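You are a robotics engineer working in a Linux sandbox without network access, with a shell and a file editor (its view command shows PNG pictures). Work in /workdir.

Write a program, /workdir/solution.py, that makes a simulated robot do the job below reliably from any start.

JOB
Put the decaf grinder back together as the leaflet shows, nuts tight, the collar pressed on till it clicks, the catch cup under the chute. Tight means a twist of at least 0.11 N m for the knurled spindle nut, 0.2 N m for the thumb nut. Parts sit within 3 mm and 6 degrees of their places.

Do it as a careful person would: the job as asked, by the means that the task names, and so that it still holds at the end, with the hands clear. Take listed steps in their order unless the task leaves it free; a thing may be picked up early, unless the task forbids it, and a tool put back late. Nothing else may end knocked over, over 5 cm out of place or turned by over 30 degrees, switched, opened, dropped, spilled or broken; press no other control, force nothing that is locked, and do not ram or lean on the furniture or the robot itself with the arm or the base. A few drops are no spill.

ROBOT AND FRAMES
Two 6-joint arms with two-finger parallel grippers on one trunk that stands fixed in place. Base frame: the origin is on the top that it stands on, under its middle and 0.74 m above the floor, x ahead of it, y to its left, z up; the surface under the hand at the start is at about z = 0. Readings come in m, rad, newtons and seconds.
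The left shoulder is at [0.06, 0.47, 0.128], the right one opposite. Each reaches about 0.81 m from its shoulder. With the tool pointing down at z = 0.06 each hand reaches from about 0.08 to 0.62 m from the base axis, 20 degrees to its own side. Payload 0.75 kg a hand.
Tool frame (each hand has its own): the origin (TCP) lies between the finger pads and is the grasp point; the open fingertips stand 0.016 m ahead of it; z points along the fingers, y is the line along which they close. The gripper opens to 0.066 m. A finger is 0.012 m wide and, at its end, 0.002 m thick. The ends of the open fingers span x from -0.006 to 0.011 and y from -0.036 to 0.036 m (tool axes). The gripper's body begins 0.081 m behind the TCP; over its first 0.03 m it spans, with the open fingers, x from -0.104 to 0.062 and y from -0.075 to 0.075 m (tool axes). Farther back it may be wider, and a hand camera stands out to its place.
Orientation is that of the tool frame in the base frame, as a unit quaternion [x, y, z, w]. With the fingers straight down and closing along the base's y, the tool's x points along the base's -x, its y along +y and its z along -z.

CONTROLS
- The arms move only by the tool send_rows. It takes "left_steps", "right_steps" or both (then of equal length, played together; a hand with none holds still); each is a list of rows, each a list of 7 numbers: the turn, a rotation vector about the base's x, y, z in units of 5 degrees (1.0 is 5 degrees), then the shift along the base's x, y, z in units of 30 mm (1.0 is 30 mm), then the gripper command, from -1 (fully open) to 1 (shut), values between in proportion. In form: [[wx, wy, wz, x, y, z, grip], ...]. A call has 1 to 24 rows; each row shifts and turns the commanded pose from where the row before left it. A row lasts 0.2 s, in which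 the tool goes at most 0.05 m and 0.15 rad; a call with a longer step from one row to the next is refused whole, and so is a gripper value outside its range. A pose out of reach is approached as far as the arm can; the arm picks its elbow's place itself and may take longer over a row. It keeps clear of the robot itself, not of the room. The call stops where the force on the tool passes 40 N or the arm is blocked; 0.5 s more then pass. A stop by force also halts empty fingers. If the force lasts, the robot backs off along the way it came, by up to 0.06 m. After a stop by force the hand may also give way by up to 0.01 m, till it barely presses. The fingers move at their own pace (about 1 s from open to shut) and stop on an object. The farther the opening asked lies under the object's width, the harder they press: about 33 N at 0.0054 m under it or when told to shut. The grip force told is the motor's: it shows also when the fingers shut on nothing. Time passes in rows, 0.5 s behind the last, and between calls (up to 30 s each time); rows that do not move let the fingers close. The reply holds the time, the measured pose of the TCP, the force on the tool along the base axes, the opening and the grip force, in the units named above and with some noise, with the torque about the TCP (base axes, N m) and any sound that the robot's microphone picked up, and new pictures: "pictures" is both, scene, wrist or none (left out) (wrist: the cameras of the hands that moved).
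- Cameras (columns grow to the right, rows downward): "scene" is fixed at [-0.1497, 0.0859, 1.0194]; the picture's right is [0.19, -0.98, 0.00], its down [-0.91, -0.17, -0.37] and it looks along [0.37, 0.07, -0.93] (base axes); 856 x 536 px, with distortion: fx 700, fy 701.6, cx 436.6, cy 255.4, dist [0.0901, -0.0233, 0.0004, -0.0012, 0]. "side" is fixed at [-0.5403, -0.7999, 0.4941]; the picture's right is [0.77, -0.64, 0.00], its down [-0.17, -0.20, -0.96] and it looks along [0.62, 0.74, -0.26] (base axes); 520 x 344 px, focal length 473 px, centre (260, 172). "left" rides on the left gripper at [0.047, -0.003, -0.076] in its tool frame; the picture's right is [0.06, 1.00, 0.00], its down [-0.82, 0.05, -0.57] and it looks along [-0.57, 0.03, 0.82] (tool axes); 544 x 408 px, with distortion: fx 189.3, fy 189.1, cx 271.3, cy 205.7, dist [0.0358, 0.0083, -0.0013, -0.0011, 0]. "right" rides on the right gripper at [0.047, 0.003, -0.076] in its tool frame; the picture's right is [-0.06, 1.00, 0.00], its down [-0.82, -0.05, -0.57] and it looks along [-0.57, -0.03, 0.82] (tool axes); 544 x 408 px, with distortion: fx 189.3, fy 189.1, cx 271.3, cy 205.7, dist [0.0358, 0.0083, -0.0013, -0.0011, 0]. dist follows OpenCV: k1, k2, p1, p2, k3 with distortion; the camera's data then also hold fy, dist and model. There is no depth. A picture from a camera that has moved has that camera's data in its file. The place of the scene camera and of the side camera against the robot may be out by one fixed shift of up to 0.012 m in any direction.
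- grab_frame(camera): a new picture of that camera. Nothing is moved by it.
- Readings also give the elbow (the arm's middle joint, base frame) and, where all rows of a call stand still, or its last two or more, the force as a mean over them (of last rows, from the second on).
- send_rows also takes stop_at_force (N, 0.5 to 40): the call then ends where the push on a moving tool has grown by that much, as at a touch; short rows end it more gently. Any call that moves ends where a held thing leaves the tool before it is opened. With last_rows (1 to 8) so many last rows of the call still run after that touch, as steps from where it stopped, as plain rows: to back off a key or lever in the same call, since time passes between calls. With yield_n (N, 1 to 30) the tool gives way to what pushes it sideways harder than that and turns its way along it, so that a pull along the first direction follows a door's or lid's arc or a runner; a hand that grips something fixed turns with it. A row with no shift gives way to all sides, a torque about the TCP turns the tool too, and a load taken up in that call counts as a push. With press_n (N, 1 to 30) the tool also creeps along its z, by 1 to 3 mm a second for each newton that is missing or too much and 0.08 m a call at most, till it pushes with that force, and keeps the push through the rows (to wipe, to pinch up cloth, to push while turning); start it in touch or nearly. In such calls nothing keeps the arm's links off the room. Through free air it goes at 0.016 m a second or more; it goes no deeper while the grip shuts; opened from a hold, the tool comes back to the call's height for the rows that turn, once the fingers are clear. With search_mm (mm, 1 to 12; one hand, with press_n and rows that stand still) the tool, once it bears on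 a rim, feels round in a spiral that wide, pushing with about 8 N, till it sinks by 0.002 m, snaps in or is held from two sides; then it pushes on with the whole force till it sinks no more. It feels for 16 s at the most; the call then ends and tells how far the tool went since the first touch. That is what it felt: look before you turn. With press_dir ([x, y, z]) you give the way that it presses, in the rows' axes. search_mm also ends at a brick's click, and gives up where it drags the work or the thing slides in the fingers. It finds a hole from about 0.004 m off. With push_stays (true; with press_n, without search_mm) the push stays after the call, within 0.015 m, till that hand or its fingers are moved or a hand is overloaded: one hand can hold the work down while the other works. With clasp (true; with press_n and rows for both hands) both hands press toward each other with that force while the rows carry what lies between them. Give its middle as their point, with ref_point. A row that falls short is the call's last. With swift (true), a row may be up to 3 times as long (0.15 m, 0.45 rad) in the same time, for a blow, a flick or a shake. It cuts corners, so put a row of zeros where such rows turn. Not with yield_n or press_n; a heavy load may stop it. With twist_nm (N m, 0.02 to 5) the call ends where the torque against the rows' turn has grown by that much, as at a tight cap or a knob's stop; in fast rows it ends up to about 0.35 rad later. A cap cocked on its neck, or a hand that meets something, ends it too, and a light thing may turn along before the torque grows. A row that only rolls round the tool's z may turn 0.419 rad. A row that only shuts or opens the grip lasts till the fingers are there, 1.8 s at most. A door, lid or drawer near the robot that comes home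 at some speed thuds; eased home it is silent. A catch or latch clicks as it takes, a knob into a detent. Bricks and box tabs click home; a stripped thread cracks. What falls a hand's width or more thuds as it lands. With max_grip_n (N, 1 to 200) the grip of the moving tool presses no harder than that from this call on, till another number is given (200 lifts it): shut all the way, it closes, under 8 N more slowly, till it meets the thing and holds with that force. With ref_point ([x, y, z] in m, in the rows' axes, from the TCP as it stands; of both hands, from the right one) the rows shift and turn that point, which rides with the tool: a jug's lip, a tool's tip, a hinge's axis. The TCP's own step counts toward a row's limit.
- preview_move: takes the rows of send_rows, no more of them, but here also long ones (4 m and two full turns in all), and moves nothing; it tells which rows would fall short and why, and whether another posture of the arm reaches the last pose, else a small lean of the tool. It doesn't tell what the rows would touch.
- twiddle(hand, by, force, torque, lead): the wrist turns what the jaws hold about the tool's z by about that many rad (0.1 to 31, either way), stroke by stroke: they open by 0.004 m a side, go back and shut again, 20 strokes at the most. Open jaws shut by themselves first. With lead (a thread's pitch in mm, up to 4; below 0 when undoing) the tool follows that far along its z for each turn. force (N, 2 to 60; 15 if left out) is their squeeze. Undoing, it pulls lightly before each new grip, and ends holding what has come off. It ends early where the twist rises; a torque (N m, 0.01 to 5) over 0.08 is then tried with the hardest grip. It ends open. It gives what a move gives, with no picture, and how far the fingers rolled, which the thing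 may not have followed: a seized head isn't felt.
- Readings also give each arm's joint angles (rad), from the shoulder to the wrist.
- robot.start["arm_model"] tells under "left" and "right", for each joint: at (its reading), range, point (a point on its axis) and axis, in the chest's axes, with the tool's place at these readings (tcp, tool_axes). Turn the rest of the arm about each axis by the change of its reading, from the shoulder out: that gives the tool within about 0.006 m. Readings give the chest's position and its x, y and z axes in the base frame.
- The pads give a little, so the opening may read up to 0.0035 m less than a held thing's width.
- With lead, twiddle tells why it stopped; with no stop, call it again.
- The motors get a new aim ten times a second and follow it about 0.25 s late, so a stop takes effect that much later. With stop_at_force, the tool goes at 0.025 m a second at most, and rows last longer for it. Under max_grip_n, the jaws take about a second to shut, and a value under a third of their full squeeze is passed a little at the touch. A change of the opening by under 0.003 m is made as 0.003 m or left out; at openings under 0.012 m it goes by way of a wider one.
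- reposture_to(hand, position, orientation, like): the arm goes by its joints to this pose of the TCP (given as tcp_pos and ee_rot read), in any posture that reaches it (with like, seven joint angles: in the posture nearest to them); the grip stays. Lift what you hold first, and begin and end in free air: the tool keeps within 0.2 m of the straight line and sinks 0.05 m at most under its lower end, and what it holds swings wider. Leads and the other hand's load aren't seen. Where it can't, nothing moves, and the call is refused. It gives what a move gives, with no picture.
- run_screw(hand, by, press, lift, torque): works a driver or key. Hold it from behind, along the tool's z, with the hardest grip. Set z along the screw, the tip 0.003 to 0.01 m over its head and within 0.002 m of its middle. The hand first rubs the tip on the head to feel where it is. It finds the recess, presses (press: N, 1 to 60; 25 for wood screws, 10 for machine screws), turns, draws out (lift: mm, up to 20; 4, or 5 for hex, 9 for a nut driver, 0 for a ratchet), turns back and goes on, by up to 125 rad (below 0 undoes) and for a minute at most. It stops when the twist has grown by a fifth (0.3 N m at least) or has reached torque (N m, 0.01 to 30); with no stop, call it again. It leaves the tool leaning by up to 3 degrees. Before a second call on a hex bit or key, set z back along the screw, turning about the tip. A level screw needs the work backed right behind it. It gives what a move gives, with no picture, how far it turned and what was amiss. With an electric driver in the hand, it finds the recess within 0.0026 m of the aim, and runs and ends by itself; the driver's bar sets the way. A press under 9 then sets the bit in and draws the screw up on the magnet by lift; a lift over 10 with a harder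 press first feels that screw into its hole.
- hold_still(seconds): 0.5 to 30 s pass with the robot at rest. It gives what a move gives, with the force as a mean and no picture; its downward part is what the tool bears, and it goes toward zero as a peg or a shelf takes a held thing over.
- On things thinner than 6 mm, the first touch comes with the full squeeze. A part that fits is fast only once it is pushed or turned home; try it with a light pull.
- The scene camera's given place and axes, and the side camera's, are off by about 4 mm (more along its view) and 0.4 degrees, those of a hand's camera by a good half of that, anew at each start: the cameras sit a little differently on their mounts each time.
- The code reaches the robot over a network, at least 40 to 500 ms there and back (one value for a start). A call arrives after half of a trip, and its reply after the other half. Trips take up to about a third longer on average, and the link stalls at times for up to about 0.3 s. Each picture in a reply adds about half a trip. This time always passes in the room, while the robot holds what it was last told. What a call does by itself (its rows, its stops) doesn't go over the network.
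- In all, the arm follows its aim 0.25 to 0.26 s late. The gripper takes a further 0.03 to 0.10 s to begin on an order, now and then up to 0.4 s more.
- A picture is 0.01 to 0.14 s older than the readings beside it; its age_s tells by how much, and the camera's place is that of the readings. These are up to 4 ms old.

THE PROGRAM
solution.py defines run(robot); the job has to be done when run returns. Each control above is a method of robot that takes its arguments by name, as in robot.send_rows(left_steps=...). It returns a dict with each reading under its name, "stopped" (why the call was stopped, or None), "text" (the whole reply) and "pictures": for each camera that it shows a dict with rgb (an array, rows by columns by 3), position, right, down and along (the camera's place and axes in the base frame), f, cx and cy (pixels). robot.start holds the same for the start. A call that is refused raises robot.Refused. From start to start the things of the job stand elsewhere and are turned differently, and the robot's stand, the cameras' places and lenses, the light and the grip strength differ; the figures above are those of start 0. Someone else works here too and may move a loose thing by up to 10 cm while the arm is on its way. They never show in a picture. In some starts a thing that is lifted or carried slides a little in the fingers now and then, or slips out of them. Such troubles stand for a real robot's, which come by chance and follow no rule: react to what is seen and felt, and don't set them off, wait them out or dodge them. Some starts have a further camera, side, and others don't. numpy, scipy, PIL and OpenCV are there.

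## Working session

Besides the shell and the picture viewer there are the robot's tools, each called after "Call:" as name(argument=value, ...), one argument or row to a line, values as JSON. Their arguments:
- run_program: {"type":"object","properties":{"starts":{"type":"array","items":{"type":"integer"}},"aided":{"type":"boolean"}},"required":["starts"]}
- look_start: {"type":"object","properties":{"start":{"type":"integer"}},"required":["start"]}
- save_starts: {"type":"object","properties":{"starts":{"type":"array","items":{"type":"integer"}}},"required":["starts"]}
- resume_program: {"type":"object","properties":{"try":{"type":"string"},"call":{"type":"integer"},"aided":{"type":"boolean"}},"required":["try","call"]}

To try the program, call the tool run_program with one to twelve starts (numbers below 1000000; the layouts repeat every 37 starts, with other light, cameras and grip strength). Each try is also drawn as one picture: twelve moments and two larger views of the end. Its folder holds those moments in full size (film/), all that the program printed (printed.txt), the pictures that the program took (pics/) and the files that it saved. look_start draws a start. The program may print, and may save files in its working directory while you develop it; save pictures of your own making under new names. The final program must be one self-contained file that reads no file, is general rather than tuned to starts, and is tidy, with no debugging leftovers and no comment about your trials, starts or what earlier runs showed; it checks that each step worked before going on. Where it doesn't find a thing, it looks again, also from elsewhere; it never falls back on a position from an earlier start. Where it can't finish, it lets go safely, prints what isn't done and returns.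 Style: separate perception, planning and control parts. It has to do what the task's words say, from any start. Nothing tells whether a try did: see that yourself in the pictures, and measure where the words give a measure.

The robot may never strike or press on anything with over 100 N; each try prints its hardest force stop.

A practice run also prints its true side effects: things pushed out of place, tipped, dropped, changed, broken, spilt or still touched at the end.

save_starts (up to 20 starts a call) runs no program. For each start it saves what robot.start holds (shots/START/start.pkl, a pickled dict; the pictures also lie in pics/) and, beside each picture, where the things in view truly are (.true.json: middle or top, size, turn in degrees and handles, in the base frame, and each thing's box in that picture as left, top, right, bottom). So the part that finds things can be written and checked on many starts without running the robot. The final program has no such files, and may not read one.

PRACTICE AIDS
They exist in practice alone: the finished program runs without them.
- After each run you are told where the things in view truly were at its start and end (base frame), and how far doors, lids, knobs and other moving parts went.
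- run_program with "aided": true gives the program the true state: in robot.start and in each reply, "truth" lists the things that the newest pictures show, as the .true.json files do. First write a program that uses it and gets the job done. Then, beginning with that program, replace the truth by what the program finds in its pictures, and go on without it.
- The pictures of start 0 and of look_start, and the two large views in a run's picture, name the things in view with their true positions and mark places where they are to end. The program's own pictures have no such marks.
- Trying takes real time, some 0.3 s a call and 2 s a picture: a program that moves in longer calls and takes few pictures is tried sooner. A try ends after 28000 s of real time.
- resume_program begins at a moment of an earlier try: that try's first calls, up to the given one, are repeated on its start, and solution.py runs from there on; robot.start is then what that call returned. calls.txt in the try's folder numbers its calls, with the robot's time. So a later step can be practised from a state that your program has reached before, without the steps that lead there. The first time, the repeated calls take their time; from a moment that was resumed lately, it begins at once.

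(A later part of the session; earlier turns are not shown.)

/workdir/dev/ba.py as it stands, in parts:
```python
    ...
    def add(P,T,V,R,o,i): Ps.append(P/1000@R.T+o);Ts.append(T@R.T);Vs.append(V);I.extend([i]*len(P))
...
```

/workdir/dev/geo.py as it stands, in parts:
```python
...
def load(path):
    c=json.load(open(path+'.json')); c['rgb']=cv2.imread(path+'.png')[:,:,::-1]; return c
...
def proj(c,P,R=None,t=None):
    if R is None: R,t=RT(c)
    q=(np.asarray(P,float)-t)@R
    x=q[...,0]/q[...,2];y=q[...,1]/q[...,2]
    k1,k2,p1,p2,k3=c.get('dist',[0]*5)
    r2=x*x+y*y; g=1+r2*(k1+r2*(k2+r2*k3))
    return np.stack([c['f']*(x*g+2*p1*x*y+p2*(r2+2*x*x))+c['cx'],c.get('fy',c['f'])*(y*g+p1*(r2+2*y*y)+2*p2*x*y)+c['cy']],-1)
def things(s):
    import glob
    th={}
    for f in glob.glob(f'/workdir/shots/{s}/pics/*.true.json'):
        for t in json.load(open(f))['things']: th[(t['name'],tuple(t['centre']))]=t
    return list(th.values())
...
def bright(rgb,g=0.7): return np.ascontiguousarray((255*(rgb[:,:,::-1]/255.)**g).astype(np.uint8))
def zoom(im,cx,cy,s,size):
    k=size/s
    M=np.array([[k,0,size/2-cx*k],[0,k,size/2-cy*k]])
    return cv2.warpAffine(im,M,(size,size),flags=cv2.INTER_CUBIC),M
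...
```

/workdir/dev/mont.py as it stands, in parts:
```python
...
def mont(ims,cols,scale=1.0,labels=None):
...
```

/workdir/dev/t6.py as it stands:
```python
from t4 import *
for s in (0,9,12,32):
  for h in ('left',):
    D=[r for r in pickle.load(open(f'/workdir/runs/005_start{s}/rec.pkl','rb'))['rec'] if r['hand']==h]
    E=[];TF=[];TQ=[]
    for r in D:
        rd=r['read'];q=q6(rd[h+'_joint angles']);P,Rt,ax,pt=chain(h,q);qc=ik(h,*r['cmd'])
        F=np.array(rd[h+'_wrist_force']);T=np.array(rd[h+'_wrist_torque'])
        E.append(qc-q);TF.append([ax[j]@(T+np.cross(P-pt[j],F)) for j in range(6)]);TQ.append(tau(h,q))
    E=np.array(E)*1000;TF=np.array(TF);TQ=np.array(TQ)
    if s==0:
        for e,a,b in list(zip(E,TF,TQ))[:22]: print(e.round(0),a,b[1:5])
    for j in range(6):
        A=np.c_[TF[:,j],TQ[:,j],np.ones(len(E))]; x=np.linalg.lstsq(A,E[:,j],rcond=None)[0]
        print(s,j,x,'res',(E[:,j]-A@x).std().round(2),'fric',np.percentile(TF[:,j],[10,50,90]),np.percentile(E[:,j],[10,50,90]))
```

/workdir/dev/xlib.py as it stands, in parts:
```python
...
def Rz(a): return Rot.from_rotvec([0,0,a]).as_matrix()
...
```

```bash
cd /workdir/dev; python3 t6.py 2>&1 | tail -50; sed -n 1,14p t4.py; cat e4.py
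```

```text
[ -0.   9. -20.   0.   4.  -1.] [ 0.54  1.08  3.66 -0.19  2.33 -0.04] [ 5.88  3.53 -0.13  0.04]
[  7. -22.   2. -10.   3.  -1.] [-0.4   0.15 -2.92  0.04 -2.37  0.05] [ 4.74  3.46 -0.06 -0.01]
[  0.  10. -18.  -5.  11.   1.] [-0.69  0.56  2.95 -0.02  1.63 -0.05] [ 5.9   3.35  0.09 -0.13]
[  2. -31.  -3. -12.  -7.   1.] [ 0.12  0.59 -0.68  0.   -0.63  0.06] [ 5.7   3.44  0.01 -0.05]
[  4. -13. -15. -13.   0.   7.] [-0.67  1.45  2.27 -0.02  1.15 -0.01] [5.75 3.51 0.11 0.04]
[  1.  -4. -10. -13.   3.  -5.] [-0.05  1.28  3.47 -0.05  1.76  0.06] [ 5.68  3.43  0.01 -0.03]
[ -6. -21.  -2.  14.  -0. -11.] [-0.8  -0.3  -3.56  0.12 -2.12 -0.03] [ 4.88  3.61 -0.2   0.14]
[ -7. -20. -14.   7.  12.  -7.] [-0.15  1.68  1.39 -0.02 -0.32 -0.04] [ 4.43  3.47  0.02 -0.01]
[ -1.   9. -31.  -7.  18.  -1.] [ 0.21  1.68  3.9  -0.06  2.55  0.02] [ 6.84  3.49 -0.03  0.07]
[ -1. -31.   4. -12.  -8.  -0.] [ 0.2  -0.47 -3.43  0.22 -1.89  0.02] [ 4.94  3.45 -0.02 -0.02]
[  5. -31.  -0. -14. -11.  -1.] [ 0.09  1.43  0.49  0.21 -0.76  0.04] [ 4.68  3.44  0.15 -0.04]
[  2. -24.   2. -14.  -7.  10.] [ 0.1   0.01 -2.91 -0.   -1.73 -0.03] [ 4.46  3.42 -0.02 -0.04]
[ -8.  11. -27.   7.   9.  -4.] [ 0.71  0.5   2.98  0.04  2.19 -0.03] [ 4.89  3.57 -0.13  0.1 ]
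[  6.   2.  -5. -18.  -3.  -5.] [-0.35 -1.33 -1.33 -0.1  -0.    0.05] [ 5.28  3.48 -0.02 -0.  ]
[ -2. -27.   4. -12. -15.   1.] [ 0.2  -0.38 -3.13  0.05 -1.82  0.01] [4.65 3.69 0.01 0.21]
[-16.   2. -25.  10.  11.  -3.] [ 0.12  0.89  2.    0.08  0.58 -0.04] [ 4.4   3.45  0.05 -0.02]
[-14.  10. -12.  14.  -1. -22.] [-0.36 -1.41 -1.39 -0.14 -0.08  0.02] [4.67 3.66 0.03 0.19]
[ -6.  13. -26.   5.  12. -14.] [-0.17  0.54  3.02 -0.13  1.57  0.07] [ 4.63  3.47 -0.   -0.01]
[ -4.  -5. -10.  -9. -15. -11.] [-0.14  0.77  2.29  0.07  1.26  0.04] [ 5.02  3.46  0.04 -0.01]
[  1.  -4. -14.  -5.  -8.  -2.] [ 0.28  1.37  3.95 -0.11  2.75 -0.01] [ 6.72  3.41 -0.04 -0.02]
[  1. -25. -13. -10.   2.  10.] [-0.13 -0.35 -3.26  0.33 -1.98 -0.02] [ 5.51  3.51 -0.18  0.02]
[ -9.   2. -19.   8.  10. -11.] [-0.65  1.03  3.35 -0.21  1.69 -0.04] [ 5.47  3.48  0.01 -0.01]
0 0 [-1.5   0.   -1.98] res 5.35 fric [-0.63 -0.08  0.35] [-8.68 -0.67  4.65]
0 1 [ 1.15 -1.5   2.69] res 15.78 fric [-0.79  0.55  1.59] [-25.28   2.    11.35]
0 2 [-3.05 -4.03  3.69] res 5.9 fric [-3.04  1.35  3.68] [-26.36 -11.9    1.76]
0 3 [ -2.41 -26.44  -4.69] res 8.21 fric [-0.13 -0.02  0.22] [-14.16  -5.     8.53]
0 4 [  2.3  -17.41   2.33] res 7.91 fric [-1.86  0.13  2.21] [-8.25  2.77 12.86]
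0 5 [-58.62   0.    -2.61] res 6.32 fric [-0.04  0.    0.05] [-10.83  -2.53   4.62]
9 0 [-2.45  0.   -2.44] res 7.47 fric [-0.41 -0.03  0.38] [-13.74  -0.61   5.38]
9 1 [ 3.62 -4.93 17.85] res 17.33 fric [-1.18 -0.02  1.94] [-27.16  -8.53  21.14]
9 2 [-1.44 -5.02  9.69] res 11.85 fric [-3.6  -1.54  4.3 ] [-22.1   -6.28   8.36]
9 3 [ -7.89 -14.94  -3.61] res 11.7 fric [-0.15  0.05  0.18] [-16.94  -9.11  13.51]
9 4 [ -1.04 -50.9    0.03] res 12.11 fric [-2.7  -0.04  2.82] [-18.75  -0.33  13.44]
9 5 [-90.72   0.    -5.05] res 7.66 fric [-0.04 -0.01  0.04] [-17.82  -3.15   6.23]
12 0 [-2.99  0.   -2.74] res 6.56 fric [-0.46 -0.02  0.46] [-12.35  -2.8    5.78]
12 1 [ -2.51   2.08 -10.12] res 15.8 fric [-1.15  0.43  1.  ] [-24.73   3.07  15.13]
12 2 [ -2.24  16.5  -49.89] res 7.32 fric [-3.3   2.35  3.65] [-7.51  4.97 17.61]
12 3 [-15.1  -41.76   1.06] res 8.21 fric [-0.25 -0.02  0.26] [-11.24   3.    12.84]
12 4 [  0.97 -19.39 -15.27] res 6.72 fric [-1.98  0.8   2.03] [-21.92 -15.5   -7.58]
12 5 [-70.23   0.    -4.99] res 6.15 fric [-0.04 -0.    0.05] [-13.33  -5.85   2.44]
32 0 [2.   0.   6.51] res 6.85 fric [-0.41  0.04  0.41] [-1.68  6.19 15.33]
32 1 [ 2.39 -5.94 34.25] res 18.77 fric [-0.84  0.49  1.57] [-26.89   4.17  29.8 ]
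32 2 [-1.54  2.14 -9.88] res 17.23 fric [-2.98  1.74  3.52] [-20.39  -2.34  12.38]
32 3 [ -7.42   5.42 -10.25] res 9.65 fric [-0.13 -0.    0.17] [-19.71 -13.68   5.57]
32 4 [  0.24 -52.39 -13.09] res 15.05 fric [-1.98  1.19  2.52] [-29.65 -11.65   4.42]
32 5 [-16.27   0.     7.85] res 8.11 fric [-0.05  0.    0.03] [-0.5   6.26 17.26]
from ba import *; from kin import *
np.set_printoptions(precision=2,suppress=True,linewidth=220)
V,TH,p=pickle.load(open('V2.pkl','rb'))
# gravity torque per joint (rough masses)
def tau(h,q):
    P,R,ax,pt=chain(h,q)
    ms=[(0.8,pt[1]+(pt[2]-pt[1])*.7,1),(0.33,pt[2]+(pt[3]-pt[2])*.35,2),(0.41,pt[2]+(pt[3]-pt[2])*.85,3),(0.12,pt[3]+R[:,2]*.045,4),(0.6,pt[3]+R[:,2]*.11,5)]
    return np.array([sum(ax[j]@np.cross(c-pt[j],[0,0,-9.81*m]) for m,c,l in ms if l>=j) for j in range(6)])
def rows(r,mode):
    h=r['hand'];q=q6(r['read'][h+'_joint angles']);P,Rt,ax,pt=chain(h,q);R0,t0=RT(r['pic'])
    y=np.r_[Rot.from_matrix(r['R']@R0.T).as_rotvec(),r['t']-t0]
    J=np.array([np.r_[ax[j],np.cross(ax[j],t0-pt[j])] for j in range(6)]).T
    M=np.zeros((6,6));M[:3,:3]=Rt;M[3:,3:]=Rt
    tq=tau(h,q); qc=ik(h,*r['cmd']); e=(qc-q) if qc is not None else np.zeros(6)
def run(robot):
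    x=X(robot); h='left'; rec=[]
    def log(tag):
        rec.append(dict(tag=tag,read={k:v for k,v in x.last.items() if k not in('pictures','truth')},cmd=x.cmd[h]))
    log('start')
    p=np.array([0.36,0.17,0.2]); R=Rz(-0.7)@DOWN
    x.move(h,p,R); log('go')
    for i in range(3): x.move(h,p,R); log('zero')
    x.last=robot.hold_still(seconds=3); log('hold')
    rad=np.array([1,-1,0])/2**.5; tan=np.array([1,1,0])/2**.5
    for nm,d in(('rad',rad),('tan',tan),('z',np.array([0,0,1.]))):
        for k in list(range(1,9))+list(range(7,-9,-1))+list(range(-7,1)):
            x.move(h,p+d*k*0.0015,R); log(nm)
    rng=np.random.default_rng(0)
    for i in range(8):
        x.move(h,p+rng.uniform(-.03,.03,3),R); x.move(h,p,R); log('back')
        q0=ik(h,p,R); rows=[]; cur=(p,R)
        for k in range(13):
            a=0 if k==12 else (-1)**k*(1-k/12)
            P,Q=fk(h,q0+a*np.array([.012,.025,-.02,.02,.02,.02]))
            rows.append(list(Rot.from_matrix(Q@cur[1].T).as_rotvec()/np.radians(5))+list((P-cur[0])/0.03)+[-1]); cur=(P,Q)
        x.last=robot.send_rows(left_steps=[list(map(float,r)) for r in rows],pictures='none'); log('dither')
    pickle.dump(rec,open('rec.pkl','wb'))
```

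```bash
cd /workdir/dev; cat > t11.py <<'E'
from geo import *; from mont import mont
D=pickle.load(open('../runs/004_start0/rec.pkl','rb'))['rec']
ims=[];L=[]
for i,r in enumerate(D):
    if r['tag'] in('motor','cup'): continue
    if i%3==0 and i<21: continue
    c=r['pic']
    if c['position'][2]>0.24: continue
    ims.append(zoom(bright(c['rgb'],.6),272,150,150,300)[0]);L.append(f"{i} {r['tag']}")
cv2.imwrite('v/a.png',mont(ims,6,1,L))
E
python3 t11.py
```

```text
(no output)
```

View /workdir/dev/v/a.png

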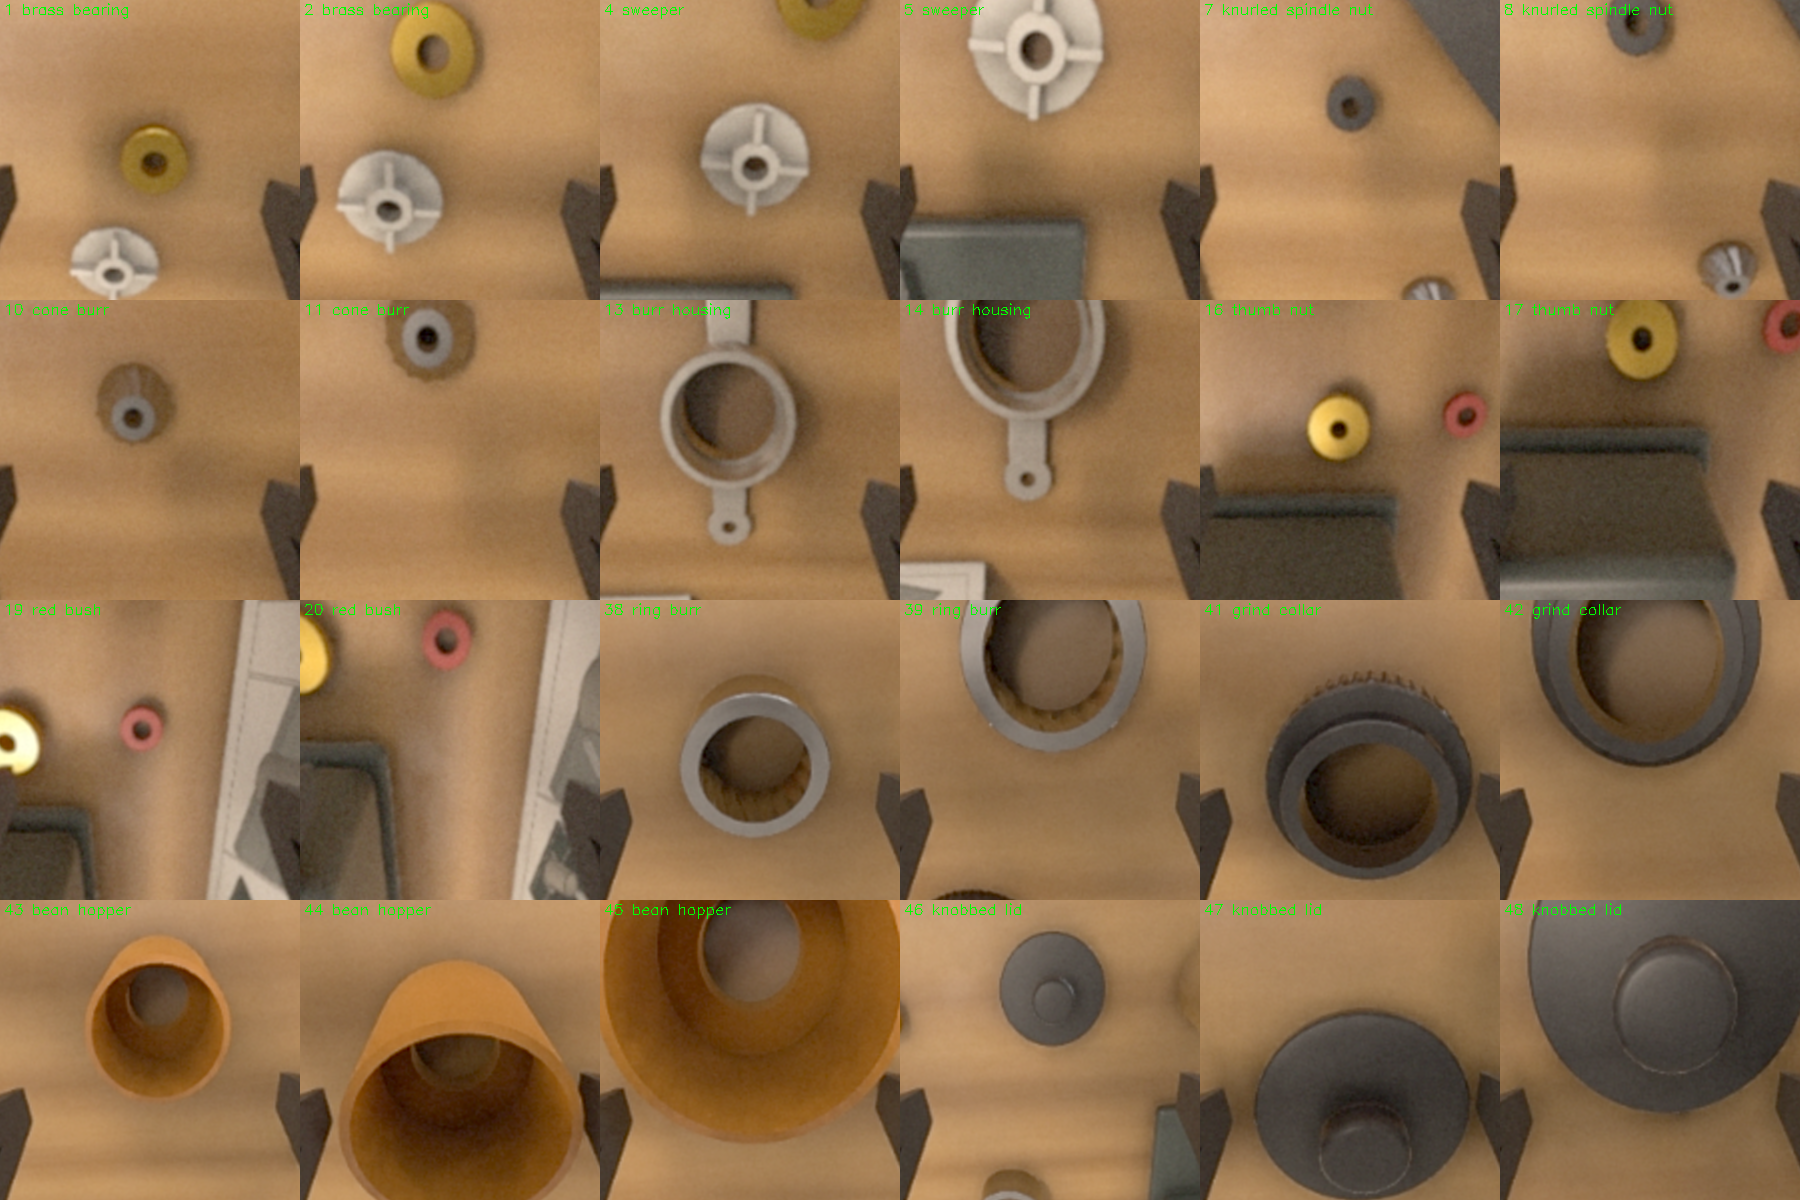

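```bash
cd /workdir/dev; cat > t12.py <<'E'
from ba import *; from mont import mont
V,TH,p=pickle.load(open('V2.pkl','rb'))
print({k:round(v,2) for k,v in p.items()})
ims=[];L=[]
C=[]
for i,r in enumerate(V):
    if r['tag'] not in('motor','cup') or r['q']['inl']<0.6: continue
    m=[t for t in TH[r['start']] if 'motor' in t['name']][0]
    Rm=Rz(np.radians(m['yaw']));o=np.array(m['centre'])*[1,1,0]
    e=Rm.T@(r['t']-o); u=proj(r['pic'],o+[0,0,.08],r['R'],r['t'])
    if 100<u[0]<440 and 40<u[1]<330: C.append((np.linalg.norm(e-[0,0,.1]),e,i,u))
C.sort(key=lambda c:c[0])
sel=C[:3]+sorted(C,key=lambda c:c[1][1]/c[1][2])[:3]
for d,e,i,u in sel:
    ims.append(zoom(bright(V[i]['pic']['rgb'],.55),u[0],u[1],260,600)[0]);L.append(f"{i} s{V[i]['start']} {np.round(e*1000)}")
cv2.imwrite('v/a.png',mont(ims,3,1,L))
import collections
sz=collections.defaultdict(set)
for s in range(40):
    for t in things(s): sz[t['name']].add(tuple(t['size']))
for k,v in sz.items(): print(k,v if len(v)<5 else len(v))
E
python3 t12.py
```

```text
{'pw': np.float64(95.02), 'pd': np.float64(90.97), 'pt': np.float64(13.21), 'pr': np.float64(5.97), 'bw': np.float64(87.74), 'by0': np.float64(-13.98), 'by1': np.float64(85.86), 'bt': np.float64(100.19), 'br': np.float64(8.87), 'sy': 38, 'sx': np.float64(66.02), 'st': 120, 'spt': 155, 'bear_R': np.float64(10.45), 'bear_r': np.float64(4.16), 'sw_R': np.float64(17.4), 'sw_hub': 7.5, 'sw_r': np.float64(4.1), 'cone_top': np.float64(8.94), 'cone_r': np.float64(4.19), 'bush_R': np.float64(8.76), 'bush_r': np.float64(4.11), 'nut_R': np.float64(10.26), 'nut_r': np.float64(3.98), 'th_R': np.float64(12.6), 'th_r': np.float64(3.84), 'ring_R': np.float64(24.12), 'ring_r': np.float64(18.22), 'col_R': np.float64(32.32), 'col_z': np.float64(19.37), 'col_n': 26.5, 'col_r':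 np.float64(20.18), 'hop_R': np.float64(28.98), 'hop_r': np.float64(26.15), 'lid_R': np.float64(28.76), 'lid_z': np.float64(10.56), 'cup_R': np.float64(24.69), 'hs_R': np.float64(28.89), 'hs_r': np.float64(24.93), 'hs_ear': 12, 'hs_ez': np.float64(8.25), 'hs_h': np.float64(4.2), 'sw_z': np.float64(2.68)}
grinder motor {(0.19, 0.182, 0.155)}
brass bearing {(0.022, 0.021, 0.008)}
sweeper {(0.035, 0.034, 0.009)}
cone burr {(0.035, 0.033, 0.02)}
red bush {(0.018, 0.017, 0.009)}
burr housing {(0.157, 0.057, 0.034)}
ring burr {(0.049, 0.048, 0.028)}
bean hopper {(0.058, 0.057, 0.075)}
knobbed lid {(0.058, 0.058, 0.028)}
catch cup {(0.052, 0.052, 0.058)}
knurled spindle nut {(0.021, 0.02, 0.012)}
thumb nut {(0.026, 0.025, 0.014)}
grind collar {(0.065, 0.065, 0.03)}
grinder leaflet {(0.42, 0.193, 0.265)}
tap handle {(0.029, 0.029, 0.092)}
```

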